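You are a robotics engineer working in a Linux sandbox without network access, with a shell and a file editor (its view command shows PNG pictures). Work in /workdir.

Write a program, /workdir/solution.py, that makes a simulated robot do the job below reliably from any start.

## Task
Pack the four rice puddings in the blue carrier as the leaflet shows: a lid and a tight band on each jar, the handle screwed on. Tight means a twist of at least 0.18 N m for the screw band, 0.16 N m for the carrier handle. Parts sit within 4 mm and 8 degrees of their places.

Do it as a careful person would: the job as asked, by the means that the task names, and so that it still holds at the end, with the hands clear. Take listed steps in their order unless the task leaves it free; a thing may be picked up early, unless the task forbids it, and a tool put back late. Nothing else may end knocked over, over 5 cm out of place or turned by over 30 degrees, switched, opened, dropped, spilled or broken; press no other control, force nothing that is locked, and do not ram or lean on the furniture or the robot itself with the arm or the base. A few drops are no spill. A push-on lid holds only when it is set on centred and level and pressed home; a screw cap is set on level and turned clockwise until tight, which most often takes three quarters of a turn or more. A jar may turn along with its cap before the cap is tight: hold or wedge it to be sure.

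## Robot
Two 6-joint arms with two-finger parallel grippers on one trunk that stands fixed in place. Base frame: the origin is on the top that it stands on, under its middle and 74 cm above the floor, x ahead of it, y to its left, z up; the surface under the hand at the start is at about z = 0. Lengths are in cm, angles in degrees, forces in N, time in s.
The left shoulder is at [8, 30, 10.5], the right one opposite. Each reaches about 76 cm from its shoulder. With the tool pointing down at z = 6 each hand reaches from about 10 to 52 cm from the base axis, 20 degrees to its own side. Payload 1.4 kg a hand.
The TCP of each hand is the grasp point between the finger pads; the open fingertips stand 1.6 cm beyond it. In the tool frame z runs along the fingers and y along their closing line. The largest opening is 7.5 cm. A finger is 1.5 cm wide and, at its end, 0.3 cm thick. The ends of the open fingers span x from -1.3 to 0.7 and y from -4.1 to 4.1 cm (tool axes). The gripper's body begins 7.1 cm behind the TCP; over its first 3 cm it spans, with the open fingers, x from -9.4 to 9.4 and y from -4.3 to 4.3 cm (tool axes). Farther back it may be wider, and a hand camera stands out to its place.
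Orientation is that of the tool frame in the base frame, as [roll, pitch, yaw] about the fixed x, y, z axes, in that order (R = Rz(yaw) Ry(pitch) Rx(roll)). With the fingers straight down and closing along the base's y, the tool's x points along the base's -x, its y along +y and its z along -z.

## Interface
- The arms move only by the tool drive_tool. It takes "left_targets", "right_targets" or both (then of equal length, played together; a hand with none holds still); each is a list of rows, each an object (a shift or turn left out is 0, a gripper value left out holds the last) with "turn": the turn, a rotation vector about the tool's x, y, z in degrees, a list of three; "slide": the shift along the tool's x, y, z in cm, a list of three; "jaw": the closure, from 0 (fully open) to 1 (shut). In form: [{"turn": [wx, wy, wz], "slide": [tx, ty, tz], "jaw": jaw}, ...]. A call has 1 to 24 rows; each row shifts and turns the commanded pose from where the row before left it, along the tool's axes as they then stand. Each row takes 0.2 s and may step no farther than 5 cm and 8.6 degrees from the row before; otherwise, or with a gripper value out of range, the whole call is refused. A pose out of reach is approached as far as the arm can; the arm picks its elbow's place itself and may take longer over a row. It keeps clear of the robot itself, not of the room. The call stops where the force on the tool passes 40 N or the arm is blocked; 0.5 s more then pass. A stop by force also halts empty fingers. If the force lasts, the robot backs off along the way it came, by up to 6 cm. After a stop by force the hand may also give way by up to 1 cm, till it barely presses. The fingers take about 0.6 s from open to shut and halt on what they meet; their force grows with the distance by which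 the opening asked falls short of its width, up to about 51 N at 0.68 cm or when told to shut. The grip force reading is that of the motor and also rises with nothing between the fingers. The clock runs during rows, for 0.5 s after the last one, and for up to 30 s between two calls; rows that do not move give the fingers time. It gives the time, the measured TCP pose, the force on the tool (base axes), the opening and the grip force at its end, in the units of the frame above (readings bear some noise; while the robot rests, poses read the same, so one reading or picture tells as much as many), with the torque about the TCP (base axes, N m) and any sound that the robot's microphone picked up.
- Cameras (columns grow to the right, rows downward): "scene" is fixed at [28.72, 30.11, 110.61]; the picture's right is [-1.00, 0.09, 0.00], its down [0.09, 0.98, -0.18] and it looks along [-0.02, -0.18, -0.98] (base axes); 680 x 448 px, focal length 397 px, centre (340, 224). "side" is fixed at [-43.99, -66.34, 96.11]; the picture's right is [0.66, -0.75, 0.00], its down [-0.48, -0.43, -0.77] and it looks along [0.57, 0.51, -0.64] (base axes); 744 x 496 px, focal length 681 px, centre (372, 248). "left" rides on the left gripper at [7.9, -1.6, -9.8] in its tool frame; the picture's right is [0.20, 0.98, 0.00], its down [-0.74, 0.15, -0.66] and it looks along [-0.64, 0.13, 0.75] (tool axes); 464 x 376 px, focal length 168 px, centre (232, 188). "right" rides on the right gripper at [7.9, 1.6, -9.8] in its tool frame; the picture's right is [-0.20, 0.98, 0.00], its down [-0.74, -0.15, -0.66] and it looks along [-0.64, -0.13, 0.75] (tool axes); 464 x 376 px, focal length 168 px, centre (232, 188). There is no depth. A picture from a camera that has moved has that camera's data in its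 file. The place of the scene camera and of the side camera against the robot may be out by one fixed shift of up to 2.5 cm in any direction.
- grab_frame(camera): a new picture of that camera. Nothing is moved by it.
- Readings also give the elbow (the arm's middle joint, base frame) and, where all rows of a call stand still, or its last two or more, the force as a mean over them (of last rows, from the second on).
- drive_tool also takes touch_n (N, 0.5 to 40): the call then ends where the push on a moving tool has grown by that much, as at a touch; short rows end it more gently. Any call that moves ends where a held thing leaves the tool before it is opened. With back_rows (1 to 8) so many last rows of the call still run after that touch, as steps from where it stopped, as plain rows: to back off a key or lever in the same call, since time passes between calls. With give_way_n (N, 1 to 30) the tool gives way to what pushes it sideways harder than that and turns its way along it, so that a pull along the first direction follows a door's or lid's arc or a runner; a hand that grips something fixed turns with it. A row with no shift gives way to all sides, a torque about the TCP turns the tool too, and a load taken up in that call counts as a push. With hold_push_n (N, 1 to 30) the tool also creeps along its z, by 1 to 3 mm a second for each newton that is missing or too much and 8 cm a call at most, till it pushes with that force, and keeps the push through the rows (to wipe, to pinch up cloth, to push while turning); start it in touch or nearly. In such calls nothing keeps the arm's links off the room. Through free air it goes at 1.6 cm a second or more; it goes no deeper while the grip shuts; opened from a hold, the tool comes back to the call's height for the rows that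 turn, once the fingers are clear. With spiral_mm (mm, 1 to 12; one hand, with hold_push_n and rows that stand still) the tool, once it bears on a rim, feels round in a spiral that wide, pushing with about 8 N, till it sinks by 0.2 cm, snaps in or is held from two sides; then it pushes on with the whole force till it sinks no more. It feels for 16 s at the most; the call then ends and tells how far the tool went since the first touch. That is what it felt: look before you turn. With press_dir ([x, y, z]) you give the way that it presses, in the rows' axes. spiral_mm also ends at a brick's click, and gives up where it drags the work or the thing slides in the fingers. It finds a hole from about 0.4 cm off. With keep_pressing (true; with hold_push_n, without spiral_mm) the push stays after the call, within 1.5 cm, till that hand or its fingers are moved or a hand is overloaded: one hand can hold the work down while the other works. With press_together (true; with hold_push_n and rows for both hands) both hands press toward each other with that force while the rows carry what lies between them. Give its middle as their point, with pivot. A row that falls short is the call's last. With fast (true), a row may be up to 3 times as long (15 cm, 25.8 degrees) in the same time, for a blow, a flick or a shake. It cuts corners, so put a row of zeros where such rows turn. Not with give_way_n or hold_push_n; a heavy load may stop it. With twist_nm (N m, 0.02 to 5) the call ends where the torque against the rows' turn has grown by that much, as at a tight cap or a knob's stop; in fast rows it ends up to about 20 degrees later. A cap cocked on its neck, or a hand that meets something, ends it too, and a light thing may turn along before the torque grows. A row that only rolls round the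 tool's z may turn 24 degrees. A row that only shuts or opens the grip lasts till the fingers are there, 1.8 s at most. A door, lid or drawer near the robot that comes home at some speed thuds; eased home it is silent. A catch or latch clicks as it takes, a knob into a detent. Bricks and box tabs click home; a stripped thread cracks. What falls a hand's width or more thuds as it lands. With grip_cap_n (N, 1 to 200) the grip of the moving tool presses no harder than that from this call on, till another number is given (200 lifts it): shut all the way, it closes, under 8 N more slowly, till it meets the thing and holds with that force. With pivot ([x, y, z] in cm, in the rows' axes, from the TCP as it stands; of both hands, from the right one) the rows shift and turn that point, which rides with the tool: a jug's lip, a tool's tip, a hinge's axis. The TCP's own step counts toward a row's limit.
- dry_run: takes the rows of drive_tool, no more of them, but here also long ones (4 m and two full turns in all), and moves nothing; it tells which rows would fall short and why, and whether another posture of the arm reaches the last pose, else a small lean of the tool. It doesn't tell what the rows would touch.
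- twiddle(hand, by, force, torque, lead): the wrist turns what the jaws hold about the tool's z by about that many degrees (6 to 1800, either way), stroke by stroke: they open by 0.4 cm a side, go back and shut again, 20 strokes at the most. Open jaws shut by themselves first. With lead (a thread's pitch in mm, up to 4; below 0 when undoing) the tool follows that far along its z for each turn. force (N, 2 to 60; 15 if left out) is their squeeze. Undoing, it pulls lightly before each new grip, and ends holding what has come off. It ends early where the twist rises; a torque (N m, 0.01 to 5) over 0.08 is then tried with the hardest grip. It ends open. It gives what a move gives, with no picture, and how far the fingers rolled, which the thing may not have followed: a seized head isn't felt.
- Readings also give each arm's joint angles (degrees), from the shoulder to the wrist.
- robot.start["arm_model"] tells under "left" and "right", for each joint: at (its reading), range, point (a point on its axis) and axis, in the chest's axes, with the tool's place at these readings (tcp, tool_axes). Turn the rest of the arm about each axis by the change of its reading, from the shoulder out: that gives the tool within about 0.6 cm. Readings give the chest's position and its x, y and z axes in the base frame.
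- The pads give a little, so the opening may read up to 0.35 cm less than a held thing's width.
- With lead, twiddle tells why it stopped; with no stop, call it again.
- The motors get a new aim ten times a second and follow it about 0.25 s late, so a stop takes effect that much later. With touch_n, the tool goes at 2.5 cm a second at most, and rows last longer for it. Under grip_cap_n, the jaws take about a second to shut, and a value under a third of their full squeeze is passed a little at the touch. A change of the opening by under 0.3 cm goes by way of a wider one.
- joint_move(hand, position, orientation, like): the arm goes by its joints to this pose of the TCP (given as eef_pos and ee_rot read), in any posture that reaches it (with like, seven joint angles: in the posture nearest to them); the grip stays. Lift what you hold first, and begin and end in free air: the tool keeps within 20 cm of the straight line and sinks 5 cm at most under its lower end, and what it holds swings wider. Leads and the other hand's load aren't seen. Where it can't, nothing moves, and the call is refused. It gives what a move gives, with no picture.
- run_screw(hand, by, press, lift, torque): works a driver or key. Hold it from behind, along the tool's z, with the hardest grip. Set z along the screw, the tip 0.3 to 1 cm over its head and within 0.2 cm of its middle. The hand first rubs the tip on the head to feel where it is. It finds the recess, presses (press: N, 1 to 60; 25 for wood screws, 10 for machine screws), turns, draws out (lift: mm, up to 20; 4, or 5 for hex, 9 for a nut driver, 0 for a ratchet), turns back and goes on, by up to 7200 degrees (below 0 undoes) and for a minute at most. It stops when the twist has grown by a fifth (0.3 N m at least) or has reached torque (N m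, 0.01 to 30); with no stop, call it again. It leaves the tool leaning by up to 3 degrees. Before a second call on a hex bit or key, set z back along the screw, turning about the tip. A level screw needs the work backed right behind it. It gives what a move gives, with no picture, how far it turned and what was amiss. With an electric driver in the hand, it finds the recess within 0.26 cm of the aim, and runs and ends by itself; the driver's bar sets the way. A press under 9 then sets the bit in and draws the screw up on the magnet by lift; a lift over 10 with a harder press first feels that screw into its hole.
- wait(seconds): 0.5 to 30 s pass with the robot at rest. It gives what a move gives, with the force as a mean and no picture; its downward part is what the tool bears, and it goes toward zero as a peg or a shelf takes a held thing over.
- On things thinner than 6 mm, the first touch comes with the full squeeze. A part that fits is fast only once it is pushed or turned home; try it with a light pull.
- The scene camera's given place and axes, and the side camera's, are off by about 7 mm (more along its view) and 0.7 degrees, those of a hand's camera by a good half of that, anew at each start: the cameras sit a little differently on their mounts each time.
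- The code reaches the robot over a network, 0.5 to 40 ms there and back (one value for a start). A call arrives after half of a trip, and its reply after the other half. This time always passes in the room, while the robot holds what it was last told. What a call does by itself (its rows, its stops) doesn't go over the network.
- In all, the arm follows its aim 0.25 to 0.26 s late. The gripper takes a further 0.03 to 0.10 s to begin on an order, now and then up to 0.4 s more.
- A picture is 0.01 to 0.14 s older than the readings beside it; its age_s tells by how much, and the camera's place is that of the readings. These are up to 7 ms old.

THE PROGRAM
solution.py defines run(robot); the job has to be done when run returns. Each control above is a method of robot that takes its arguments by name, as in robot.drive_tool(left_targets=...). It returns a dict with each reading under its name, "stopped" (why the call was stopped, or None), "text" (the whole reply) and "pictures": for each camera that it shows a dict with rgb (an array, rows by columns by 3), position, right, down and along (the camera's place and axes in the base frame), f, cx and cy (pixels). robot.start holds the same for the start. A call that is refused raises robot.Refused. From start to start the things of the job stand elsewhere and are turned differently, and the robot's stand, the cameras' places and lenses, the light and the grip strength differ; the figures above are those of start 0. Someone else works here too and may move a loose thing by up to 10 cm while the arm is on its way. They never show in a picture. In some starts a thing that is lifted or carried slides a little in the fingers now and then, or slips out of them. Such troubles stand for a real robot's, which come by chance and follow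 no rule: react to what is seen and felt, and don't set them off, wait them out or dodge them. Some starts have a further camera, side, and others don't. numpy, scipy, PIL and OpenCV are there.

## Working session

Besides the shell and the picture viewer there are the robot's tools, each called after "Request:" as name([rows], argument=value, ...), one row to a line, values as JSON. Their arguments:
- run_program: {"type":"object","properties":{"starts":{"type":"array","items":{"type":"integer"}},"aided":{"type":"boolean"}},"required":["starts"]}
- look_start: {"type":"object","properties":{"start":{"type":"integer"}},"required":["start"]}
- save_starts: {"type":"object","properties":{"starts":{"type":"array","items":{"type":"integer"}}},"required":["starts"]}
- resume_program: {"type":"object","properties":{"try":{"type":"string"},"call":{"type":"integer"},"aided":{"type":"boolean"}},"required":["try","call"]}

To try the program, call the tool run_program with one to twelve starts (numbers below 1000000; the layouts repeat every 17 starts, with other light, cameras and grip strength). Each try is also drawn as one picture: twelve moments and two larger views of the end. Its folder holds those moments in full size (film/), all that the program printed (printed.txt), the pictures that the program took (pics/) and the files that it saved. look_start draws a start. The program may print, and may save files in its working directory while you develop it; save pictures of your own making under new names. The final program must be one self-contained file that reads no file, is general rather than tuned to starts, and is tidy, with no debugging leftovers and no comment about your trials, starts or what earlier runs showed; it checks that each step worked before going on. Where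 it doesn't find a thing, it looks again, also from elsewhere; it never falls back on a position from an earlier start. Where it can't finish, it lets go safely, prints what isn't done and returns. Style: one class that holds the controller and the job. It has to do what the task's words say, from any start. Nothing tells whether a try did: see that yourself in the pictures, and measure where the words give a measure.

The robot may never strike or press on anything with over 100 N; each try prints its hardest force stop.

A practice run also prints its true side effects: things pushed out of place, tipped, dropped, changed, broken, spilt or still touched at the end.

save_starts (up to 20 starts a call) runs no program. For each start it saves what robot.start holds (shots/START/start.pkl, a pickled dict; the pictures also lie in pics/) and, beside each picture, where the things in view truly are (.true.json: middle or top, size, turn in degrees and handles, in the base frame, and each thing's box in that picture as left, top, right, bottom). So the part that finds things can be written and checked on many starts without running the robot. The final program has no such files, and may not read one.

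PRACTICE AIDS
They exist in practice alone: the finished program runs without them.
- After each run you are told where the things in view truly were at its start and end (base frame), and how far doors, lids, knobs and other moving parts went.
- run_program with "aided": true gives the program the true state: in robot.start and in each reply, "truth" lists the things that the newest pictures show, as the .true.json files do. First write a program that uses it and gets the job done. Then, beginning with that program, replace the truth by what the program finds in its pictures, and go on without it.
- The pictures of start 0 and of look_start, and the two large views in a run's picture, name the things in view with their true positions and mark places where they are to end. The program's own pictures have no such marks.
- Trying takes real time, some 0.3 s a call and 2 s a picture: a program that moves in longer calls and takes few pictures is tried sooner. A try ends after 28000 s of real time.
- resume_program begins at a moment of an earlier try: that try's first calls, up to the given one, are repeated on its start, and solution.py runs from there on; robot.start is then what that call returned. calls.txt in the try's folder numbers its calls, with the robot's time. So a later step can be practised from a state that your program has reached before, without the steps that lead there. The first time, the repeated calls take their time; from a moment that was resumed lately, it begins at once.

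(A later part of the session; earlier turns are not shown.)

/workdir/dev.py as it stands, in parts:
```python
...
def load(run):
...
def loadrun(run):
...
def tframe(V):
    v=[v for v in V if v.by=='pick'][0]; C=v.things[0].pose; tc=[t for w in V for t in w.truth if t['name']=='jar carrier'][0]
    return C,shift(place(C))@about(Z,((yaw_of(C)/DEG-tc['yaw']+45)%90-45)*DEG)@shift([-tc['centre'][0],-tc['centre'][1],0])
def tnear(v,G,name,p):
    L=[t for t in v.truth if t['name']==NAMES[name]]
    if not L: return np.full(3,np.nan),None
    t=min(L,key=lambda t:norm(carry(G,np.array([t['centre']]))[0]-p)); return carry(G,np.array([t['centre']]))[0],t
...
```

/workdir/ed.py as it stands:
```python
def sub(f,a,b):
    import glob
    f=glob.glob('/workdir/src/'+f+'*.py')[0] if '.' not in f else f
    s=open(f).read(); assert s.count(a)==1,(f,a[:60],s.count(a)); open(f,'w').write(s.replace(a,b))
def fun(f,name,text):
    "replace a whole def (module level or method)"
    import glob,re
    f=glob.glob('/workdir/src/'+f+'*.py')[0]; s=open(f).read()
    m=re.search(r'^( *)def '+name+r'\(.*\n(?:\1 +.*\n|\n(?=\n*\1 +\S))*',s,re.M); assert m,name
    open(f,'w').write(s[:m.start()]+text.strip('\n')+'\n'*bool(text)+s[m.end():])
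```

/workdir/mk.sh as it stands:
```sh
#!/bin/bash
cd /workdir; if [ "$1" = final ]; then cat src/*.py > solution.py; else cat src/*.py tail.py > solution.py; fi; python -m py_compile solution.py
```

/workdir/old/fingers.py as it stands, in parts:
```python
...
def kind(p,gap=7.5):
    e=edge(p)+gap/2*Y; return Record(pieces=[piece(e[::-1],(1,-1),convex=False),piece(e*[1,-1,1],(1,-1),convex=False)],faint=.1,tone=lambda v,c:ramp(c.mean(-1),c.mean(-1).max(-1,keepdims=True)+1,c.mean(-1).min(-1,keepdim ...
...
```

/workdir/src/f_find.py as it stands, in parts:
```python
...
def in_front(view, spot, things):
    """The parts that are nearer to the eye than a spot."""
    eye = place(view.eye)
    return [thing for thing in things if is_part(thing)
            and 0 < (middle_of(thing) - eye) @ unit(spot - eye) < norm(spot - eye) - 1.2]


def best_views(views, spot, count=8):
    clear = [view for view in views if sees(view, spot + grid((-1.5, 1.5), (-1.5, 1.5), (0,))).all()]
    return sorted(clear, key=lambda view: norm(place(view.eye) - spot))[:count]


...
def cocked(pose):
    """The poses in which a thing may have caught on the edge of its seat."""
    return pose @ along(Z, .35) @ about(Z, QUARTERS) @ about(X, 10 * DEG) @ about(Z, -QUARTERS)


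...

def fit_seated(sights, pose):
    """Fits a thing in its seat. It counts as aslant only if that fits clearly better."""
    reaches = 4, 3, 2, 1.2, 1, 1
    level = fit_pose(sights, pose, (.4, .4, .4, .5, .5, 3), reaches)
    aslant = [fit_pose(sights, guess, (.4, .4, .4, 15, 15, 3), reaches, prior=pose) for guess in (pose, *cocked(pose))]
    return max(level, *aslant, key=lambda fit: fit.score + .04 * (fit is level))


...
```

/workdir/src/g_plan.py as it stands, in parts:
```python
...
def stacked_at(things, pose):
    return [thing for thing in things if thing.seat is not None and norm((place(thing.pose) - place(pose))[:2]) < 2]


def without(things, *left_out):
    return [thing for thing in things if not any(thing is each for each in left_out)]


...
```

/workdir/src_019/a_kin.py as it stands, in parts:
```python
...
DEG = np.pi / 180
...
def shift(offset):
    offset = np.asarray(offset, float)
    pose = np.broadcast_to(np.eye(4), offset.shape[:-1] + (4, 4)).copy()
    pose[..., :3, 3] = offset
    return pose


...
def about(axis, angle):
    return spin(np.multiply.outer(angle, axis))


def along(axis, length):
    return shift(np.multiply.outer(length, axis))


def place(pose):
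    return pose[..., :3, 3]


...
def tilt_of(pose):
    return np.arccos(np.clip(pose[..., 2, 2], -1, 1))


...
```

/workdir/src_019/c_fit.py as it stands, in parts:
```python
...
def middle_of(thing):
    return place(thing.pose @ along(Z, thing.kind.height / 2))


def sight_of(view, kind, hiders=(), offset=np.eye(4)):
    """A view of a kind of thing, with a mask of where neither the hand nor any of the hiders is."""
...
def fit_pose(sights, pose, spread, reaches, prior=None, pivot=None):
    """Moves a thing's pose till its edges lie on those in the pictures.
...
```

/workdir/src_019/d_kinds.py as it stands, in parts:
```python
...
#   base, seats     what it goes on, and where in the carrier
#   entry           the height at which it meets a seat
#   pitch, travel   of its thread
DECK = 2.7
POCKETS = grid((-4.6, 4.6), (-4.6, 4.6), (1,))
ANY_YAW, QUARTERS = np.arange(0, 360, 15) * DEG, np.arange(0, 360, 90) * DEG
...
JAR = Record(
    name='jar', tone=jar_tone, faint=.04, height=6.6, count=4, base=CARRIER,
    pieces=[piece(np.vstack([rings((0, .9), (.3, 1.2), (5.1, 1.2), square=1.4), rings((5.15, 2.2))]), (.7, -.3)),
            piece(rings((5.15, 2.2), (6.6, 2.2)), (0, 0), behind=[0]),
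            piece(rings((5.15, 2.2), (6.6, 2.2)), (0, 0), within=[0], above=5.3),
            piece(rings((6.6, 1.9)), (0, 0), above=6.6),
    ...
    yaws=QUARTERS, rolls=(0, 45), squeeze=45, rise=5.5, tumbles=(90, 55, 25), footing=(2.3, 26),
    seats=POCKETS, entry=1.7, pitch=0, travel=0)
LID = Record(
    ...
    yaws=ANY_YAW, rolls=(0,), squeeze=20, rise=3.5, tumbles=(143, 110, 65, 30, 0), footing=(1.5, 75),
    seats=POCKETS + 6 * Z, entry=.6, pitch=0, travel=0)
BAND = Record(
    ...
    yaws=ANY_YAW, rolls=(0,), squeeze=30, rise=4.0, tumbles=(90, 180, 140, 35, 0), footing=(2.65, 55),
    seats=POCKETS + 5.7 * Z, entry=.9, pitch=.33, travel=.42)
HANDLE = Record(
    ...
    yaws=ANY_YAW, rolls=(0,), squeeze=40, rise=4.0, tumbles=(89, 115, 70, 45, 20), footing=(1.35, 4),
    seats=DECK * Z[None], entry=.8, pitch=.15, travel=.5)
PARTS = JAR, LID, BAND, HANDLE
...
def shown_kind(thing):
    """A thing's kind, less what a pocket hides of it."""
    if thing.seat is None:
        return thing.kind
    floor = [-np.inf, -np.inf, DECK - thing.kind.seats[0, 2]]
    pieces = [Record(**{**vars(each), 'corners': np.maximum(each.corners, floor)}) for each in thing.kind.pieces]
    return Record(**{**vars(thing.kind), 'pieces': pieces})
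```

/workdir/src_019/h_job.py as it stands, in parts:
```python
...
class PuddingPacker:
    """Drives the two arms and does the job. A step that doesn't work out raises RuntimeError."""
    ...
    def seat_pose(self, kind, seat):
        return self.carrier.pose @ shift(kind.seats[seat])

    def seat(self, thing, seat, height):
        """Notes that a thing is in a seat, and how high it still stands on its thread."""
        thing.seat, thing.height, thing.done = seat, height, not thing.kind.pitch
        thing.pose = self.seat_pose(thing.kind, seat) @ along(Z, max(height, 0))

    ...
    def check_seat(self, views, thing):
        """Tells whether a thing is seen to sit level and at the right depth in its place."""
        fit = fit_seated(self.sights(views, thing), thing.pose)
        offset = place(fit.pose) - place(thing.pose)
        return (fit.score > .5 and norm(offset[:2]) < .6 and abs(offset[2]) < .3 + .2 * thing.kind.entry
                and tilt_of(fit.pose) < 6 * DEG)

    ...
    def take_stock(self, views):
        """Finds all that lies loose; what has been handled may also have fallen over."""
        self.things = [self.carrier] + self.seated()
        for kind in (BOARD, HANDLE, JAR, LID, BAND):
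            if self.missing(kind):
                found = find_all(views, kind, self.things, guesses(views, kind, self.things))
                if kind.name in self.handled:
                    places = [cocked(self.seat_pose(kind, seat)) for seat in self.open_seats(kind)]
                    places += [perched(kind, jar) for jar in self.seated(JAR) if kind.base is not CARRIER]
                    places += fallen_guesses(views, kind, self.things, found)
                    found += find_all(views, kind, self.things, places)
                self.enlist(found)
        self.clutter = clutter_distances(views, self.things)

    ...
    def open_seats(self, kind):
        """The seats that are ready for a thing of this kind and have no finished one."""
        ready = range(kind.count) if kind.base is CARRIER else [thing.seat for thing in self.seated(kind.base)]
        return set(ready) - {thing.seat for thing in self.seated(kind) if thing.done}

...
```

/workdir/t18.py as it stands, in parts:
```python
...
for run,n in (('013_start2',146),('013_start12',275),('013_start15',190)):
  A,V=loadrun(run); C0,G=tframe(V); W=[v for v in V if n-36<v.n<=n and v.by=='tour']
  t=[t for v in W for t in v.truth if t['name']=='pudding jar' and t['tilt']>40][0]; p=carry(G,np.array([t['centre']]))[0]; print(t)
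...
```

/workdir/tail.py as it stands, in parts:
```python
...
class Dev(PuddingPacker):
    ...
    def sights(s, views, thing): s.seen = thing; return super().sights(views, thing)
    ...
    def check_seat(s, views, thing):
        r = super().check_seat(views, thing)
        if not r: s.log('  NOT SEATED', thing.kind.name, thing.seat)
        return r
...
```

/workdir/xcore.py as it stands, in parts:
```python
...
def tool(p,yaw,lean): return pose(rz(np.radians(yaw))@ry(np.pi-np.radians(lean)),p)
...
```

View /workdir/runs/021_start12/film.png

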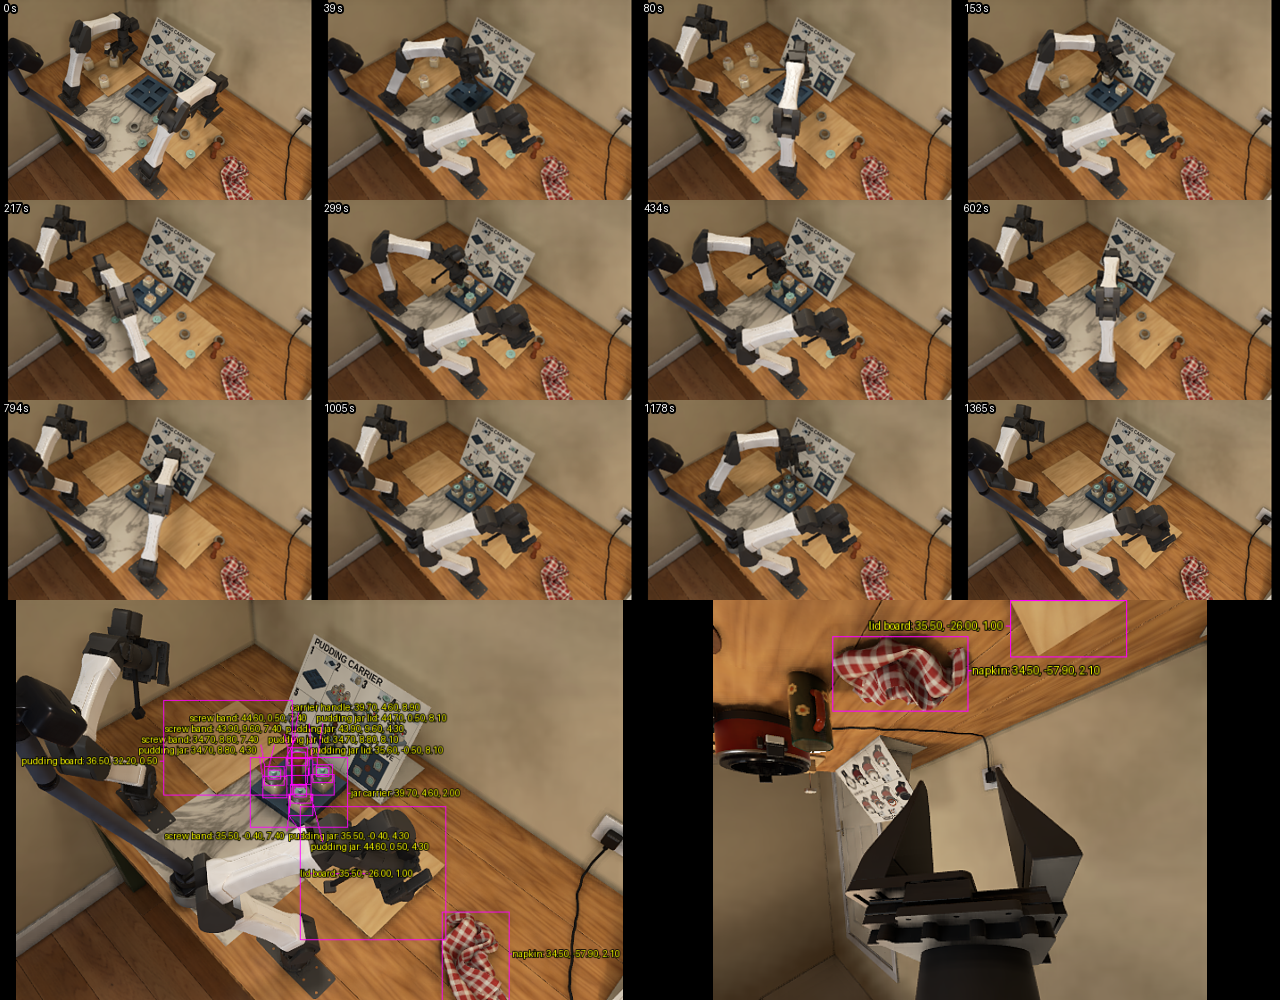

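```bash
cd /workdir && cat > t58.py <<'E'
from dev import *
import glob
R=sorted(os.path.basename(os.path.dirname(f)) for f in glob.glob('runs/0[12]*/views.pkl') if os.path.basename(os.path.dirname(f))[:3] in('016','017','018','020','021'))[int(sys.argv[1])::2]
out=[]; RE=(4,3,2,1.2,1,1)
def ck(pose): return pose @ along(Z,1) @ about(Z, QUARTERS) @ along(Y,.8) @ about(X, 23 * DEG) @ about(Z, -QUARTERS)
def ev(run,W,thing,things,G):
    si=[sight_of(v,shown_kind(thing),in_front(v,middle_of(thing),without(things,thing))) for v in W]
    l=fit_pose(si,thing.pose,(.4,.4,.4,.5,.5,3),RE)
    f=max((fit_pose(si,g,(.4,.4,.4,15,15,3),RE,prior=thing.pose) for g in (thing.pose,*cocked(thing.pose))),key=lambda f:f.score)
    c=max((fit_pose(si,g,(.4,.4,.3,3,3,3),RE) for g in ck(thing.pose)),key=lambda f:f.score)
    s2=[Record(**{**vars(s),'kind':JAR}) for s in si]
    c2=max((fit_pose(s2,g,(.4,.4,.3,3,3,3),RE) for g in ck(thing.pose)),key=lambda f:f.score)
    p,t=tnear(W[0],G,thing.kind.name,middle_of(thing))
    out.append((run,W[0].n,len(W),l.score,place(l.pose)-place(thing.pose),f.score,tilt_of(f.pose)/DEG,c.score,c2.score,t and t['tilt'],p-middle_of(thing)))
for run in R:
    A,V=loadrun(run); C,G=tframe(V)
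    for i,v in enumerate(V):
        if v.by=='tour' and i>50 and V[i-1].by!='tour' and run[:3]=='021':
            for thing in v.things:
                if thing.kind is JAR and thing.seat is not None and len(stacked_at(v.things,thing.pose))==1: ev(run,best_views(V[i:i+22],middle_of(thing)),thing,[t for t in v.things if t.seat is not None],G)
        if v.by!='bring': continue
        S=[t for t in v.things if t.seat is not None]; tip=place(v.tool)
        near=min(S,key=lambda t:norm((place(t.pose)-tip-2*v.tool[:3,2])[:2])); st=stacked_at(v.things,near.pose)
        if len(st)==1 and near.kind is JAR: ev(run,[v],near,v.things,G)
pickle.dump(out,open(f'seats{sys.argv[1]}.pkl','wb'))
E
python - <<'E'
from dev import *
A,V=loadrun('021_start3'); print({v.by for v in V})
E
sed -i "s/v.by=='tour'/v.by in('tour','<listcomp>')/; s/V\[i-1\].by!='tour'/V[i-1].by!=v.by/" t58.py
(python t58.py 0 & python t58.py 1; wait) 2>&1 | tail; python - <<'E'
import pickle,numpy as np
np.set_printoptions(precision=2,suppress=True,linewidth=220)
O=pickle.load(open('/workdir/seats0.pkl','rb'))+pickle.load(open('/workdir/seats1.pkl','rb'))
g=[o for o in O if o[9]<4]; P=[0,1,10,50,90,99,100]
print(len(g),'level',np.percentile([o[3] for o in g],P),'\nc-l',np.percentile([o[7]-o[3] for o in g],P),'\nc2-l',np.percentile([o[8]-o[3] for o in g],P),'\nxy',np.percentile([np.linalg.norm(o[4][:2]) for o in g],P),'z',np.percentile([o[4][2] for o in g],P))
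for o in O:
    if o[9]>=4 or o[3]<.56 or o[7]>o[3]-.02: print(o[:3],'L %.2f'%o[3],o[4],'free %.2f t%.0f c %.2f c2 %.2f'%o[5:9],'true',o[9],o[10])
E
```

```text
{'bring', 'pick', 'screw', 'circle_carrier', 'put', 'approach', 'tour'}
176 level [0.53 0.55 0.6  0.68 0.73 0.77 0.78] 
c-l [-0.23 -0.22 -0.19 -0.13 -0.07 -0.02  0.01] 
c2-l [-0.24 -0.21 -0.18 -0.15 -0.1  -0.04 -0.01] 
xy [0.   0.01 0.03 0.07 0.12 0.17 0.24] z [-0.21 -0.18 -0.11 -0.03  0.06  0.27  0.43]
('021_start12', 164, 1) L 0.64 [0.23 0.02 0.41] free 0.65 t15 c 0.68 c2 0.67 true 23 [-0.58 -0.06  0.7 ]
('021_start3', 164, 1) L 0.56 [ 0.19 -0.62  0.11] free 0.59 t9 c 0.69 c2 0.72 true 23 [-0.07 -0.38  0.7 ]
('021_start3', 185, 8) L 0.57 [-0.08 -0.46 -0.05] free 0.61 t15 c 0.66 c2 0.68 true 23 [-0.07 -0.38  0.7 ]
('021_start3', 307, 1) L 0.53 [-0.02  0.08  0.08] free 0.56 t3 c 0.42 c2 0.43 true 0 [0.02 0.04 0.  ]
('021_start9', 159, 1) L 0.45 [-0.02 -0.25 -0.03] free 0.57 t19 c 0.65 c2 0.68 true 23 [-0.08  0.61  0.7 ]
('021_start9', 170, 7) L 0.59 [ 0.01  0.28 -0.33] free 0.68 t21 c 0.71 c2 0.72 true 23 [-0.08  0.61  0.7 ]
('021_start9', 556, 8) L 0.58 [ 0.08 -0.05  0.43] free 0.58 t1 c 0.56 c2 0.53 true 0 [ 0.01 -0.06  0.  ]
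('021_start10', 119, 1) L 0.59 [-0.03  0.3  -0.33] free 0.62 t17 c 0.68 c2 0.77 true 23 [ 0.1  -0.51  0.7 ]
('021_start10', 232, 8) L 0.61 [ 0.1  -0.12 -0.17] free 0.62 t21 c 0.70 c2 0.70 true 23 [ 0.07 -0.49  0.7 ]
('021_start10', 342, 8) L 0.61 [ 0.08 -0.26 -0.19] free 0.65 t11 c 0.70 c2 0.70 true 22 [ 0.06 -0.56  0.7 ]
('021_start13', 120, 1) L 0.46 [ 0.25 -0.54  0.3 ] free 0.48 t6 c 0.60 c2 0.64 true 24 [-0.02 -0.32  0.7 ]
('021_start13', 150, 8) L 0.50 [ 0.04  0.14 -0.04] free 0.64 t21 c 0.67 c2 0.70 true 24 [-0.02 -0.32  0.7 ]
('021_start13', 603, 7) L 0.55 [ 0.02  0.02 -0.03] free 0.58 t2 c 0.56 c2 0.54 true 0 [0.06 0.01 0.  ]
('021_start4', 431, 8) L 0.55 [-0.08 -0.22  0.12] free 0.55 t3 c 0.52 c2 0.52 true 0 [-0.03 -0.02  0.  ]
('021_start7', 158, 1) L 0.61 [-0.09  0.02 -0.24] free 0.60 t8 c 0.71 c2 0.78 true 23 [0.37 0.15 0.7 ]
('021_start7', 306, 8) L 0.62 [ 0.37  0.21 -0.42] free 0.66 t19 c 0.69 c2 0.71 true 22 [0.38 0.26 0.7 ]
```

```bash
cd /workdir && python - <<'E'
from ed import *
fun('f','cocked','''
def cocked(kind, pose):
    """The poses in which a thing may have caught on the edge of its seat."""
    aside, rise, tilt = kind.caught
    return pose @ about(Z, QUARTERS) @ shift([0, aside, rise]) @ about(X, tilt * DEG) @ about(Z, -QUARTERS)
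''')
fun('f','fit_seated','''
def fit_seated(sights, thing):
    """Fits a thing in its seat. It counts as aslant only if that fits clearly better."""
    reaches = 4, 3, 2, 1.2, 1, 1
    level = fit_pose(sights, thing.pose, (.4, .4, .4, 1, 1, 3), reaches)
    aslant = [fit_pose(sights, guess, (.4, .4, .3, 4, 4, 3), reaches) for guess in cocked(thing.kind, thing.pose)]
    return max(level, *aslant, key=lambda fit: fit.score + .02 * (fit is level))
''')
sub('h',"fit_seated(self.sights(views, thing), thing.pose)","fit_seated(self.sights(views, thing), thing)")
sub('h',"[cocked(self.seat_pose(kind, seat))","[cocked(kind, self.seat_pose(kind, seat))")
sub('d',"""#   entry           the height at which it meets a seat
""","""#   entry           the height at which it meets a seat
#   caught          how far aside, how high and how tilted it lies when it has caught on a seat's edge
""")
sub('d',"entry=1.7, ","entry=1.7, caught=(.8, 1, 23), ")
sub('d',"entry=.6, ","entry=.6, caught=(0, .4, 11), ")
sub('d',"entry=.9, ","entry=.9, caught=(0, .35, 10), ")
sub('d',"entry=.8, ","entry=.8, caught=(0, .35, 10), ")
E
cat > t59.py <<'E'
from dev import *
import glob
R=sorted(os.path.basename(os.path.dirname(f)) for f in glob.glob('runs/0[12]*/views.pkl') if os.path.basename(os.path.dirname(f))[:3] in('016','017','018','020','021'))[int(sys.argv[1])::2]
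out=[]; job=PuddingPacker.__new__(PuddingPacker); fs=fit_seated; last=[]
def fit_seated(*a): last.append(fs(*a)); return last[-1]
def ev(run,W,thing,things,G):
    job.things=things; ok=job.check_seat(W,thing); f=last.pop()
    p,t=tnear(W[0],G,thing.kind.name,middle_of(thing))
    out.append((run,W[0].n,len(W),thing.kind.name,bool(ok),f.score,tilt_of(f.pose)/DEG,place(f.pose)-place(thing.pose),t['tilt'] if t else 99,p-middle_of(thing)))
top=lambda v,t:max(stacked_at(v.things,t.pose),key=lambda t:[k is t.kind for k in PARTS].index(True))
for run in R:
    A,V=loadrun(run); C,G=tframe(V)
    for i,v in enumerate(V):
        S=[t for t in v.things if t.seat is not None]
        if v.by=='tour' and i>50 and V[i-1].by!='tour':
            for thing in S:
                if top(v,thing) is thing: ev(run,best_views(V[i:i+22],middle_of(thing)),thing,S,G)
        if v.by in('bring','screw'): ev(run,[v],top(v,min(S,key=lambda t:norm((place(t.pose)-place(v.tool)-2*v.tool[:3,2])[:2]))),v.things,G)
pickle.dump(out,open(f'seats{sys.argv[1]}.pkl','wb'))
E
cat > t60.py <<'E'
import pickle,numpy as np,collections
np.set_printoptions(precision=2,suppress=True,linewidth=220)
O=pickle.load(open('/workdir/seats0.pkl','rb'))+pickle.load(open('/workdir/seats1.pkl','rb'))
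good=lambda o:bool(o[8]<5 and np.linalg.norm(o[9])<1)
print(sorted(collections.Counter((o[3],o[2]>1,good(o),o[4]) for o in O).items()))
for o in O:
    if good(o)!=o[4]: print(o[:5],'%.2f t%.0f'%o[5:7],o[7],'true',o[8],o[9])
E
time (python t59.py 0 & python t59.py 1; wait) 2>&1 | tail; python t60.py
```

```text
                                                     ~~~~~~~~^^
IndexError: pop from empty list
Traceback (most recent call last):
  File "/workdir/t59.py", line 18, in <module>
    if v.by in('bring','screw'): ev(run,[v],top(v,min(S,key=lambda t:norm((place(t.pose)-place(v.tool)-2*v.tool[:3,2])[:2]))),v.things,G)
                                 ~~^^^^^^^^^^^^^^^^^^^^^^^^^^^^^^^^^^^^^^^^^^^^^^^^^^^^^^^^^^^^^^^^^^^^^^^^^^^^^^^^^^^^^^^^^^^^^^^^^^^^^^
  File "/workdir/t59.py", line 7, in ev
    job.things=things; ok=job.check_seat(W,thing); f=last.pop()
                                                     ~~~~~~~~^^
IndexError: pop from empty list
real	0m0.817s
user	0m1.079s
sys	0m0.354s
Traceback (most recent call last):
  File "/workdir/t60.py", line 5, in <module>
    print(sorted(collections.Counter((o[3],o[2]>1,good(o),o[4]) for o in O).items()))
                 ~~~~~~~~~~~~~~~~~~~^^^^^^^^^^^^^^^^^^^^^^^^^^^^^^^^^^^^^^^
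TypeError: unhashable type: 'numpy.ndarray'
```

```bash
cd /workdir && sed -i 's/^def ev(run,W/import dev; dev.fit_seated=fit_seated\ndef ev(run,W/' t59.py; time (python t59.py 0 & python t59.py 1; wait) 2>&1 | tail; python t60.py
```

```text
[(('band', False, False, False), 3), (('band', False, False, True), 1), (('band', False, True, True), 414), (('band', True, False, False), 4), (('band', True, True, True), 171), (('handle', False, True, True), 102), (('handle', True, True, True), 10), (('jar', False, False, False), 6), (('jar', False, True, True), 144), (('jar', True, False, False), 6), (('jar', True, True, True), 167), (('lid', False, False, False), 4), (('lid', False, True, True), 137), (('lid', True, False, False), 4), (('lid', True, True, False), 1), (('lid', True, True, True), 120)]
('017_start24', 588, 8, 'lid', False) 0.46 t0 [-0.    0.08  0.11] true 0 [-0.01  0.16 -0.  ]
('021_start4', 365, 1, 'band', True) 0.50 t0 [ 0.11  0.29 -0.29] true 39 [-1.17 -0.45  0.27]
real	2m16.185s
user	4m7.029s
sys	0m3.045s
```

```bash
cd /workdir && python - <<'E'
from ed import *
sub('h',"""                    places = [cocked(kind, self.seat_pose(kind, seat)) for seat in self.open_seats(kind)]
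""","""                    seats = [self.seat_pose(kind, seat) for seat in self.open_seats(kind)]
                    places = [[pose, *cocked(kind, pose)] for pose in seats]
""")
sub('h',"return (fit.score > .5 and","return (fit.score > .52 and")
E
./mk.sh; awk 'length>120' src/*.py
```

```text
(no output)
```

Request:
run_program(starts=[3,7,10,12,1,2,14,15], aided=true)

```text
start 3: the program ran to its end; ended at 1037 s after 628 calls; force stops 0; side effects: none; picture: runs/022_start3/film.png
truly, at the start (base frame, cm): jar carrier middle [36.7, 3.5, 2.0], turned -97.0 degrees; pudding jar middle [47.2, 31.4, 4.3], turned -89.0 degrees; pudding jar lid middle [39.0, -15.0, 2.1], turned -167.0 degrees; pudding jar middle [28.7, 43.8, 4.3], turned -26.0 degrees; pudding jar lid middle [33.8, -22.3, 2.1], turned 54.0 degrees; pudding jar middle [38.3, 18.7, 4.1], turned 39.0 degrees; pudding jar lid middle [34.6, -31.3, 2.1], turned 69.0 degrees; pudding jar middle [48.6, 43.1, 4.3], turned -42.0 degrees; pudding jar lid middle [21.9, -4.8, 1.1], turned -179.0 degrees; screw band middle [47.8, -27.0, 1.8], turned -171.0 degrees; screw band middle [44.5, -40.0, 1.8], turned 111.0 degrees; screw band middle [26.3, -37.1, 1.8], turned 122.0 degrees; screw band middle [24.7, -26.5, 1.8], turned 86.0 degrees; carrier handle middle [16.3, -18.6, 1.6], turned 175.0 degrees; pudding board middle [34.3, 33.3, 0.5], turned -94.0 degrees; lid board middle [35.1, -27.3, 1.0], turned -94.0 degrees
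truly, at the end (base frame, cm): jar carrier middle [36.7, 3.5, 2.0], turned -97.0 degrees; pudding jar middle [40.7, -1.7, 4.3], turned -95.0 degrees; pudding jar lid middle [40.7, -1.7, 8.1], turned -156.0 degrees; pudding jar middle [41.9, 7.5, 4.3], turned -98.0 degrees; pudding jar lid middle [31.5, -0.5, 8.1], turned 93.0 degrees; pudding jar middle [32.7, 8.6, 4.3], turned 83.0 degrees; pudding jar lid middle [41.8, 7.4, 8.1], turned 124.0 degrees; pudding jar middle [31.6, -0.5, 4.3], turned -96.0 degrees; pudding jar lid middle [32.7, 8.5, 8.1], turned -140.0 degrees; screw band middle [32.7, 8.6, 7.4], turned 112.0 degrees; screw band middle [31.6, -0.5, 7.4], turned 79.0 degrees; screw band middle [40.7, -1.7, 7.4], turned 38.0 degrees; screw band middle [41.9, 7.5, 7.4], turned 2.0 degrees; carrier handle middle [36.7, 3.5, 8.9], turned 18.0 degrees; pudding board middle [34.3, 33.3, 0.5], turned -94.0 degrees; lid board middle [35.1, -27.3, 1.0], turned -94.0 degrees
Looking again: the jar does not sit right.
Looking again: the lid does not sit right.
real 1155 cpu 106

start 7: the program ran to its end; ended at 972 s after 583 calls; force stops 0; side effects: none; picture: runs/022_start7/film.png
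truly, at the start (base frame, cm): jar carrier middle [38.2, 21.4, 2.0], turned -62.0 degrees; pudding jar middle [22.8, 64.6, 4.3], turned 39.0 degrees; pudding jar lid middle [34.8, -21.4, 1.1], turned 101.0 degrees; pudding jar middle [21.0, 50.7, 4.3], turned 118.0 degrees; pudding jar lid middle [47.9, -11.1, 2.1], turned 71.0 degrees; pudding jar middle [37.2, 49.7, 4.3], turned 32.0 degrees; pudding jar lid middle [20.9, 19.5, 1.1], turned 27.0 degrees; pudding jar middle [15.7, 43.4, 3.8], turned -25.0 degrees; pudding jar lid middle [42.7, -20.0, 1.7], turned -128.0 degrees; screw band middle [26.9, -18.9, 1.8], turned 168.0 degrees; screw band middle [16.5, -3.9, 0.8], turned 110.0 degrees; screw band middle [20.5, 10.9, 0.8], turned -110.0 degrees; screw band middle [19.1, -13.4, 1.3], turned -95.0 degrees; carrier handle middle [37.6, -10.9, 7.1], turned 5.0 degrees; napkin middle [34.5, -37.9, 2.1], its own corners [[37.2, -30.3, 0.1], [42.2, -38.4, 0.1], [32.9, -49.1, 0.1], [26.0, -42.7, 0.1]], 27% lying open; pudding carrier leaflet middle [62.9, 20.7, 13.3], turned -91.0 degrees
truly, at the end (base frame, cm): jar carrier middle [38.2, 21.4, 2.0], turned -62.0 degrees; pudding jar middle [40.0, 27.6, 4.3], turned 30.0 degrees; pudding jar lid middle [32.0, 23.3, 8.1], turned 140.0 degrees; pudding jar middle [36.3, 15.2, 4.3], turned 31.0 degrees; pudding jar lid middle [44.3, 19.5, 8.1], turned 109.0 degrees; pudding jar middle [44.4, 19.5, 4.3], turned 29.0 degrees; pudding jar lid middle [40.0, 27.6, 8.1], turned 25.0 degrees; pudding jar middle [31.9, 23.3, 4.3], turned -150.0 degrees; pudding jar lid middle [36.3, 15.2, 8.1], turned -74.0 degrees; screw band middle [36.3, 15.2, 7.4], turned 108.0 degrees; screw band middle [44.4, 19.5, 7.4], turned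 48.0 degrees; screw band middle [31.9, 23.3, 7.4], turned -167.0 degrees; screw band middle [40.0, 27.6, 7.4], turned -178.0 degrees; carrier handle middle [38.2, 21.4, 8.9], turned 37.0 degrees; daisy pitcher middle [22.5, -49.8, 6.0], turned -90.0 degrees; napkin middle [34.5, -37.9, 2.1], its own corners [[37.2, -30.3, 0.1], [42.2, -38.4, 0.1], [32.9, -49.1, 0.1], [26.0, -42.7, 0.1]], 27% lying open
truly, parts that move: left lid clip turns from 0 (shut) to 70 (open) degrees: 70 at the start, 70 to 70 on the way, 70 at the end
Looking again: the jar is not where it was.
Looking again: the jar does not sit right.
real 1122 cpu 102

start 10: the program ran to its end; ended at 1138 s after 696 calls; force stops 0; side effects: none; picture: runs/022_start10/film.png
truly, at the start (base frame, cm): jar carrier middle [35.2, 6.1, 2.0], turned -83.0 degrees; pudding jar middle [36.7, 27.4, 4.3], turned 161.0 degrees; pudding jar lid middle [54.8, -27.4, 1.1], turned 149.0 degrees; pudding jar middle [28.7, 45.3, 4.3], turned -107.0 degrees; pudding jar lid middle [43.5, -13.2, 2.1], turned -55.0 degrees; pudding jar middle [17.8, 9.8, 3.3], turned 73.0 degrees; pudding jar lid middle [25.6, -17.1, 2.1], turned -69.0 degrees; pudding jar middle [26.5, 30.7, 4.3], turned 47.0 degrees; pudding jar lid middle [18.5, -24.9, 1.1], turned 82.0 degrees; screw band middle [29.3, -36.6, 1.8], turned -85.0 degrees; screw band middle [46.1, -21.5, 1.8], turned 8.0 degrees; screw band middle [43.1, -33.2, 1.8], turned 78.0 degrees; screw band middle [17.4, -14.9, 0.8], turned -148.0 degrees; carrier handle middle [33.5, -43.1, 6.1], turned -155.0 degrees; lid board middle [35.5, -26.0, 1.0], turned -90.0 degrees; pudding board middle [35.7, 34.1, 0.5], turned -84.0 degrees
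truly, at the end (base frame, cm): jar carrier middle [35.1, 6.1, 2.0], turned -83.0 degrees; pudding jar middle [30.0, 10.1, 4.3], turned 97.0 degrees; pudding jar lid middle [40.3, 2.0, 8.1], turned -173.0 degrees; pudding jar middle [31.1, 0.9, 4.3], turned 99.0 degrees; pudding jar lid middle [31.2, 0.9, 8.1], turned -27.0 degrees; pudding jar middle [40.3, 2.1, 4.3], turned 9.0 degrees; pudding jar lid middle [30.0, 10.1, 8.1], turned -39.0 degrees; pudding jar middle [39.1, 11.3, 4.3], turned 99.0 degrees; pudding jar lid middle [39.2, 11.3, 8.1], turned -150.0 degrees; screw band middle [39.1, 11.3, 7.4], turned -141.0 degrees; screw band middle [31.1, 0.9, 7.4], turned -53.0 degrees; screw band middle [30.0, 10.1, 7.4], turned 35.0 degrees; screw band middle [40.3, 2.1, 7.4], turned 113.0 degrees; carrier handle middle [35.1, 6.1, 8.9], turned -72.0 degrees; pudding board middle [35.7, 34.1, 0.5], turned -84.0 degrees; napkin middle [34.5, -57.9, 2.1], its own corners [[37.2, -50.3, 0.1], [42.2, -58.4, 0.1], [32.9, -69.1, 0.1], [26.0, -62.7, 0.1]], 27% lying open
Looking again: the jar does not sit right.
Looking again: the lid does not sit right.
Looking again: the fingers missed the lid.
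real 1274 cpu 133

start 12: the program ran to its end; ended at 1152 s after 705 calls; force stops 0; side effects: none; picture: runs/022_start12/film.png
truly, at the start (base frame, cm): jar carrier middle [39.7, 4.6, 2.0], turned -175.0 degrees; pudding jar middle [26.3, 27.4, 4.3], turned -24.0 degrees; pudding jar lid middle [31.2, -10.2, 1.1], turned 6.0 degrees; pudding jar middle [28.1, 45.1, 4.3], turned -90.0 degrees; pudding jar lid middle [15.6, 4.6, 1.1], turned 122.0 degrees; pudding jar middle [40.6, 36.2, 4.3], turned -53.0 degrees; pudding jar lid middle [16.3, -15.3, 1.1], turned -138.0 degrees; pudding jar middle [45.1, 47.1, 3.9], turned -119.0 degrees; pudding jar lid middle [28.5, -35.9, 2.1], turned -99.0 degrees; screw band middle [34.5, -26.6, 1.8], turned 91.0 degrees; screw band middle [44.2, -40.8, 1.4], turned -146.0 degrees; screw band middle [19.6, -5.7, 0.8], turned 53.0 degrees; screw band middle [41.3, -18.1, 1.8], turned 13.0 degrees; carrier handle middle [36.0, -43.7, 6.1], turned 32.0 degrees; pudding board middle [36.5, 32.2, 0.5], turned -91.0 degrees; lid board middle [35.5, -26.0, 1.0], turned -90.0 degrees
truly, at the end (base frame, cm): jar carrier middle [39.7, 4.6, 2.0], turned -175.0 degrees; pudding jar middle [34.7, 8.8, 4.3], turned -83.0 degrees; pudding jar lid middle [35.5, -0.4, 8.1], turned 9.0 degrees; pudding jar middle [35.6, -0.4, 4.3], turned -175.0 degrees; pudding jar lid middle [34.7, 8.8, 8.1], turned 152.0 degrees; pudding jar middle [43.9, 9.6, 4.3], turned -83.0 degrees; pudding jar middle [44.7, 0.5, 4.3], turned -173.0 degrees; pudding jar lid middle [44.7, 0.5, 8.1], turned -52.0 degrees; screw band middle [34.7, 8.8, 7.4], turned 29.0 degrees; screw band middle [44.7, 0.5, 7.4], turned -180.0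 degrees; screw band middle [35.6, -0.4, 7.4], turned -61.0 degrees; screw band middle [43.9, 9.6, 7.4], turned -124.0 degrees; carrier handle middle [39.7, 4.6, 8.9], turned 114.0 degrees; pudding board middle [36.5, 32.2, 0.5], turned -91.0 degrees; napkin middle [34.5, -57.9, 2.1], its own corners [[37.2, -50.3, 0.1], [42.2, -58.4, 0.1], [32.9, -69.1, 0.1], [26.0, -62.7, 0.1]], 27% lying open; lid board middle [35.5, -26.0, 1.0], turned -90.0 degrees
Looking again: the jar is not where it was.
Looking again: the band does not sit right.
Looking again: the lid is not where it was.
Looking again: no loose lid is seen.
real 1320 cpu 184

start 1: the program ran to its end; ended at 1789 s after 1119 calls; force stops 0; side effects: none; picture: runs/022_start1/film.png
truly, at the start (base frame, cm): jar carrier middle [40.5, 5.9, 2.0], turned 8.0 degrees; pudding jar middle [35.6, 44.1, 4.3], turned 66.0 degrees; pudding jar lid middle [48.4, -9.5, 1.1], turned -29.0 degrees; pudding jar middle [18.2, 21.3, 3.8], turned 98.0 degrees; pudding jar lid middle [18.4, 0.1, 1.1], turned 30.0 degrees; pudding jar middle [19.9, 32.6, 4.0], turned 55.0 degrees; pudding jar lid middle [39.9, -42.5, 1.1], turned -117.0 degrees; pudding jar middle [51.4, 38.6, 4.0], turned -16.0 degrees; pudding jar lid middle [30.7, -10.4, 1.1], turned 92.0 degrees; screw band middle [46.0, -26.0, 1.8], turned 90.0 degrees; screw band middle [38.9, -12.2, 1.6], turned 172.0 degrees; screw band middle [54.4, -24.1, 0.8], turned 113.0 degrees; screw band middle [23.4, -34.9, 1.8], turned -115.0 degrees; carrier handle middle [22.2, -10.2, 6.1], turned -152.0 degrees; pudding board middle [35.6, 33.0, 0.5], turned -93.0 degrees; lid board middle [35.5, -26.0, 1.0], turned -90.0 degrees
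truly, at the end (base frame, cm): jar carrier middle [40.5, 5.9, 2.0], turned 8.0 degrees; pudding jar middle [45.7, 1.9, 4.3], turned 10.0 degrees; pudding jar lid middle [45.7, 1.9, 8.1], turned -68.0 degrees; pudding jar middle [36.5, 0.7, 4.3], turned -81.0 degrees; pudding jar lid middle [35.3, 9.8, 8.1], turned 59.0 degrees; pudding jar middle [35.3, 9.8, 4.3], turned -171.0 degrees; pudding jar lid middle [36.6, 0.7, 8.1], turned -57.0 degrees; pudding jar middle [44.5, 11.0, 4.3], turned 9.0 degrees; pudding jar lid middle [44.5, 11.0, 8.1], turned 133.0 degrees; screw band middle [35.3, 9.8, 7.4], turned -16.0 degrees; screw band middle [36.5, 0.7, 7.4], turned 33.0 degrees; screw band middle [45.7, 1.9, 7.4], turned 53.0 degrees; screw band middle [45.0, 11.0, 8.1], turned -36.0 degrees; carrier handle middle [40.5, 5.9, 8.9], turned -120.0 degrees; pudding board middle [35.6, 33.0, 0.5], turned -93.0 degrees; napkin middle [34.5, -57.9, 2.1], its own corners [[37.2, -50.3, 0.1], [42.2, -58.4, 0.1], [32.9, -69.1, 0.1], [26.0, -62.7, 0.1]], 27% lying open
Looking again: the jar does not sit right.
Looking again: there is no way to set the jar down as it is held.
Looking again: the fingers missed the lid.
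Looking again: the lid does not sit right.
Looking again: the band does not sit right.
Looking again: the lid is not where it was.
Looking again: the lid is not where it was.
Looking again: the lid is not where it was.
Looking again: the lid is not where it was.
Looking again: the lid is not where it was.
Looking again: the lid is not where it was.
Looking again: the lid is not where it was.
Not done: 1 of 4 lids.
Not done: 1 of 4 bands.
real 1975 cpu 415

start 2: the program ran to its end; ended at 1114 s after 681 calls; force stops 0; side effects: none; picture: runs/022_start2/film.png
truly, at the start (base frame, cm): jar carrier middle [40.6, 10.7, 2.0], turned -12.0 degrees; pudding jar middle [29.2, 56.4, 4.0], turned -43.0 degrees; pudding jar lid middle [37.9, -9.3, 2.1], turned -112.0 degrees; pudding jar middle [37.1, 29.5, 4.3], turned 57.0 degrees; pudding jar lid middle [17.2, -3.7, 1.1], turned -179.0 degrees; pudding jar middle [25.6, 45.9, 4.3], turned 178.0 degrees; pudding jar lid middle [27.4, -23.9, 2.1], turned 142.0 degrees; pudding jar middle [23.8, 21.2, 3.3], turned 24.0 degrees; pudding jar lid middle [45.5, -16.2, 2.1], turned -25.0 degrees; screw band middle [55.3, -15.5, 0.8], turned -15.0 degrees; screw band middle [31.2, -33.3, 0.8], turned -158.0 degrees; screw band middle [47.5, -24.8, 1.8], turned 118.0 degrees; screw band middle [20.0, 10.9, 0.8], turned 107.0 degrees; carrier handle middle [16.3, -18.5, 6.1], turned -56.0 degrees; pudding board middle [35.5, 42.0, 0.5], turned -90.0 degrees; lid board middle [35.5, -16.0, 1.0], turned -90.0 degrees
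truly, at the end (base frame, cm): jar carrier middle [40.6, 8.6, 2.0], turned -9.0 degrees; pudding jar middle [44.4, 3.3, 4.3], turned -98.0 degrees; pudding jar lid middle [45.9, 12.4, 8.1], turned -87.0 degrees; pudding jar middle [45.8, 12.5, 4.3], turned 83.0 degrees; pudding jar lid middle [35.3, 4.8, 8.1], turned -65.0 degrees; pudding jar middle [36.8, 13.9, 4.3], turned -97.0 degrees; pudding jar lid middle [36.8, 13.8, 8.1], turned 148.0 degrees; pudding jar middle [35.4, 4.8, 4.3], turned 82.0 degrees; pudding jar lid middle [44.4, 3.3, 8.1], turned -12.0 degrees; screw band middle [44.4, 3.3, 7.4], turned -104.0 degrees; screw band middle [36.8, 13.9, 7.4], turned -173.0 degrees; screw band middle [35.4, 4.8, 7.4], turned 57.0 degrees; screw band middle [45.8, 12.5, 7.4], turned 30.0 degrees; carrier handle middle [40.6, 8.6, 8.9], turned -3.0 degrees; napkin middle [34.5, -47.9, 2.1], its own corners [[37.2, -40.3, 0.1], [42.2, -48.4, 0.1], [32.9, -59.1, 0.1], [26.0, -52.7, 0.1]], 27% lying open; pudding board middle [35.5, 42.0, 0.5], turned -90.0 degrees
Looking again: the carrier is not where it was.
Looking again: the jar is not where it was.
Looking again: the jar does not sit right.
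real 1280 cpu 140

start 14: the program ran to its end; ended at 1100 s after 757 calls; force stops 0; side effects: none; picture: runs/022_start14/film.png
truly, at the start (base frame, cm): jar carrier middle [35.5, -7.0, 2.0], turned -90.0 degrees; pudding jar middle [33.7, 37.6, 3.8], turned -20.0 degrees; pudding jar lid middle [16.6, -34.8, 1.1], turned -115.0 degrees; pudding jar middle [51.9, 29.5, 3.8], turned -84.0 degrees; pudding jar lid middle [27.3, -21.7, 1.7], turned -145.0 degrees; pudding jar middle [27.6, 7.3, 3.9], turned -137.0 degrees; pudding jar lid middle [36.7, -21.1, 1.3], turned -77.0 degrees; pudding jar middle [25.8, 17.5, 4.3], turned 146.0 degrees; pudding jar lid middle [49.5, -5.5, 1.1], turned -97.0 degrees; screw band middle [49.2, -42.4, 1.8], turned -36.0 degrees; screw band middle [25.9, -46.6, 1.8], turned 11.0 degrees; screw band middle [19.3, -7.9, 0.8], turned -107.0 degrees; screw band middle [39.0, -42.9, 1.8], turned 21.0 degrees; carrier handle middle [52.6, -32.6, 6.1], turned -146.0 degrees; pudding board middle [35.1, 21.9, 0.5], turned -94.0 degrees; napkin middle [34.5, -67.9, 2.1], its own corners [[37.2, -60.3, 0.1], [42.2, -68.4, 0.1], [32.9, -79.1, 0.1], [26.0, -72.7, 0.1]], 27% lying open
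truly, at the end (base frame, cm): jar carrier middle [35.5, -7.0, 2.0], turned -90.0 degrees; pudding jar middle [30.8, -2.4, 4.3], turned -89.0 degrees; pudding jar lid middle [40.0, -2.5, 8.1], turned -101.0 degrees; pudding jar middle [40.0, -11.6, 4.3], turned -180.0 degrees; pudding jar lid middle [30.8, -2.4, 8.1], turned -172.0 degrees; pudding jar middle [30.8, -11.6, 4.3], turned -180.0 degrees; pudding jar lid middle [40.0, -11.6, 8.1], turned -61.0 degrees; pudding jar middle [40.0, -2.4, 4.3], turned 179.0 degrees; pudding jar lid middle [30.8, -11.6, 8.1], turned -96.0 degrees; screw band middle [40.0, -11.6, 7.4], turned -76.0 degrees; screw band middle [30.8, -11.6, 7.4], turned -34.0 degrees; screw band middle [40.0, -2.4, 7.4], turned 171.0 degrees; screw band middle [30.8, -2.4, 7.4], turned -20.0 degrees; carrier handle middle [35.5, -7.0, 8.9], turned -100.0 degrees; lid board middle [35.5, -36.0, 1.0], turned -90.0 degrees; pudding board middle [35.1, 21.9, 0.5], turned -94.0 degrees
Looking again: the jar does not sit right.
Looking again: the lid does not sit right.
Looking again: the fingers missed the lid.
real 1253 cpu 144

start 15: the program ran to its end; ended at 986 s after 620 calls; force stops 0; side effects: none; picture: runs/022_start15/film.png
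truly, at the start (base frame, cm): jar carrier middle [36.5, 15.9, 2.0], turned -98.0 degrees; pudding jar middle [29.4, 47.5, 4.3], turned -142.0 degrees; pudding jar lid middle [29.4, -23.1, 2.1], turned -157.0 degrees; pudding jar middle [50.9, 41.4, 4.0], turned -92.0 degrees; pudding jar lid middle [31.3, -0.9, 1.3], turned -142.0 degrees; pudding jar middle [16.6, 23.4, 3.3], turned -148.0 degrees; pudding jar lid middle [19.4, -0.3, 1.1], turned 13.0 degrees; pudding jar middle [35.7, 33.6, 4.3], turned 17.0 degrees; pudding jar lid middle [19.1, 15.8, 1.1], turned -2.0 degrees; screw band middle [32.2, -33.9, 0.8], turned -175.0 degrees; screw band middle [18.7, -22.1, 0.8], turned -91.0 degrees; screw band middle [16.0, -9.1, 0.8], turned 121.0 degrees; screw band middle [44.9, -23.8, 1.8], turned 70.0 degrees; carrier handle middle [36.6, -9.6, 7.1], turned -108.0 degrees; pudding board middle [35.5, 42.0, 0.5], turned -90.0 degrees; lid board middle [35.5, -16.0, 1.0], turned -90.0 degrees
truly, at the end (base frame, cm): jar carrier middle [36.5, 15.9, 2.0], turned -98.0 degrees; pudding jar middle [40.4, 10.6, 4.3], turned 174.0 degrees; pudding jar lid middle [40.4, 10.6, 8.1], turned -116.0 degrees; pudding jar middle [32.6, 21.1, 4.3], turned -98.0 degrees; pudding jar lid middle [31.3, 12.0, 8.1], turned -128.0 degrees; pudding jar middle [31.3, 12.0, 4.3], turned 172.0 degrees; pudding jar lid middle [32.6, 21.0, 8.1], turned 61.0 degrees; pudding jar middle [41.8, 19.7, 4.3], turned -8.0 degrees; pudding jar lid middle [41.9, 19.7, 8.1], turned -11.0 degrees; screw band middle [40.4, 10.6, 7.4], turned 157.0 degrees; screw band middle [41.8, 19.7, 7.4], turned -111.0 degrees; screw band middle [31.3, 12.0, 7.4], turned 58.0 degrees; screw band middle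 [32.6, 21.1, 7.4], turned 29.0 degrees; carrier handle middle [36.5, 15.9, 8.9], turned -69.0 degrees; pudding board middle [35.5, 42.0, 0.5], turned -90.0 degrees; napkin middle [34.5, -47.9, 2.1], its own corners [[37.2, -40.3, 0.1], [42.2, -48.4, 0.1], [32.9, -59.1, 0.1], [26.0, -52.7, 0.1]], 27% lying open
Looking again: the lid does not sit right.
Looking again: the band is not where it was.
real 1089 cpu 89
```

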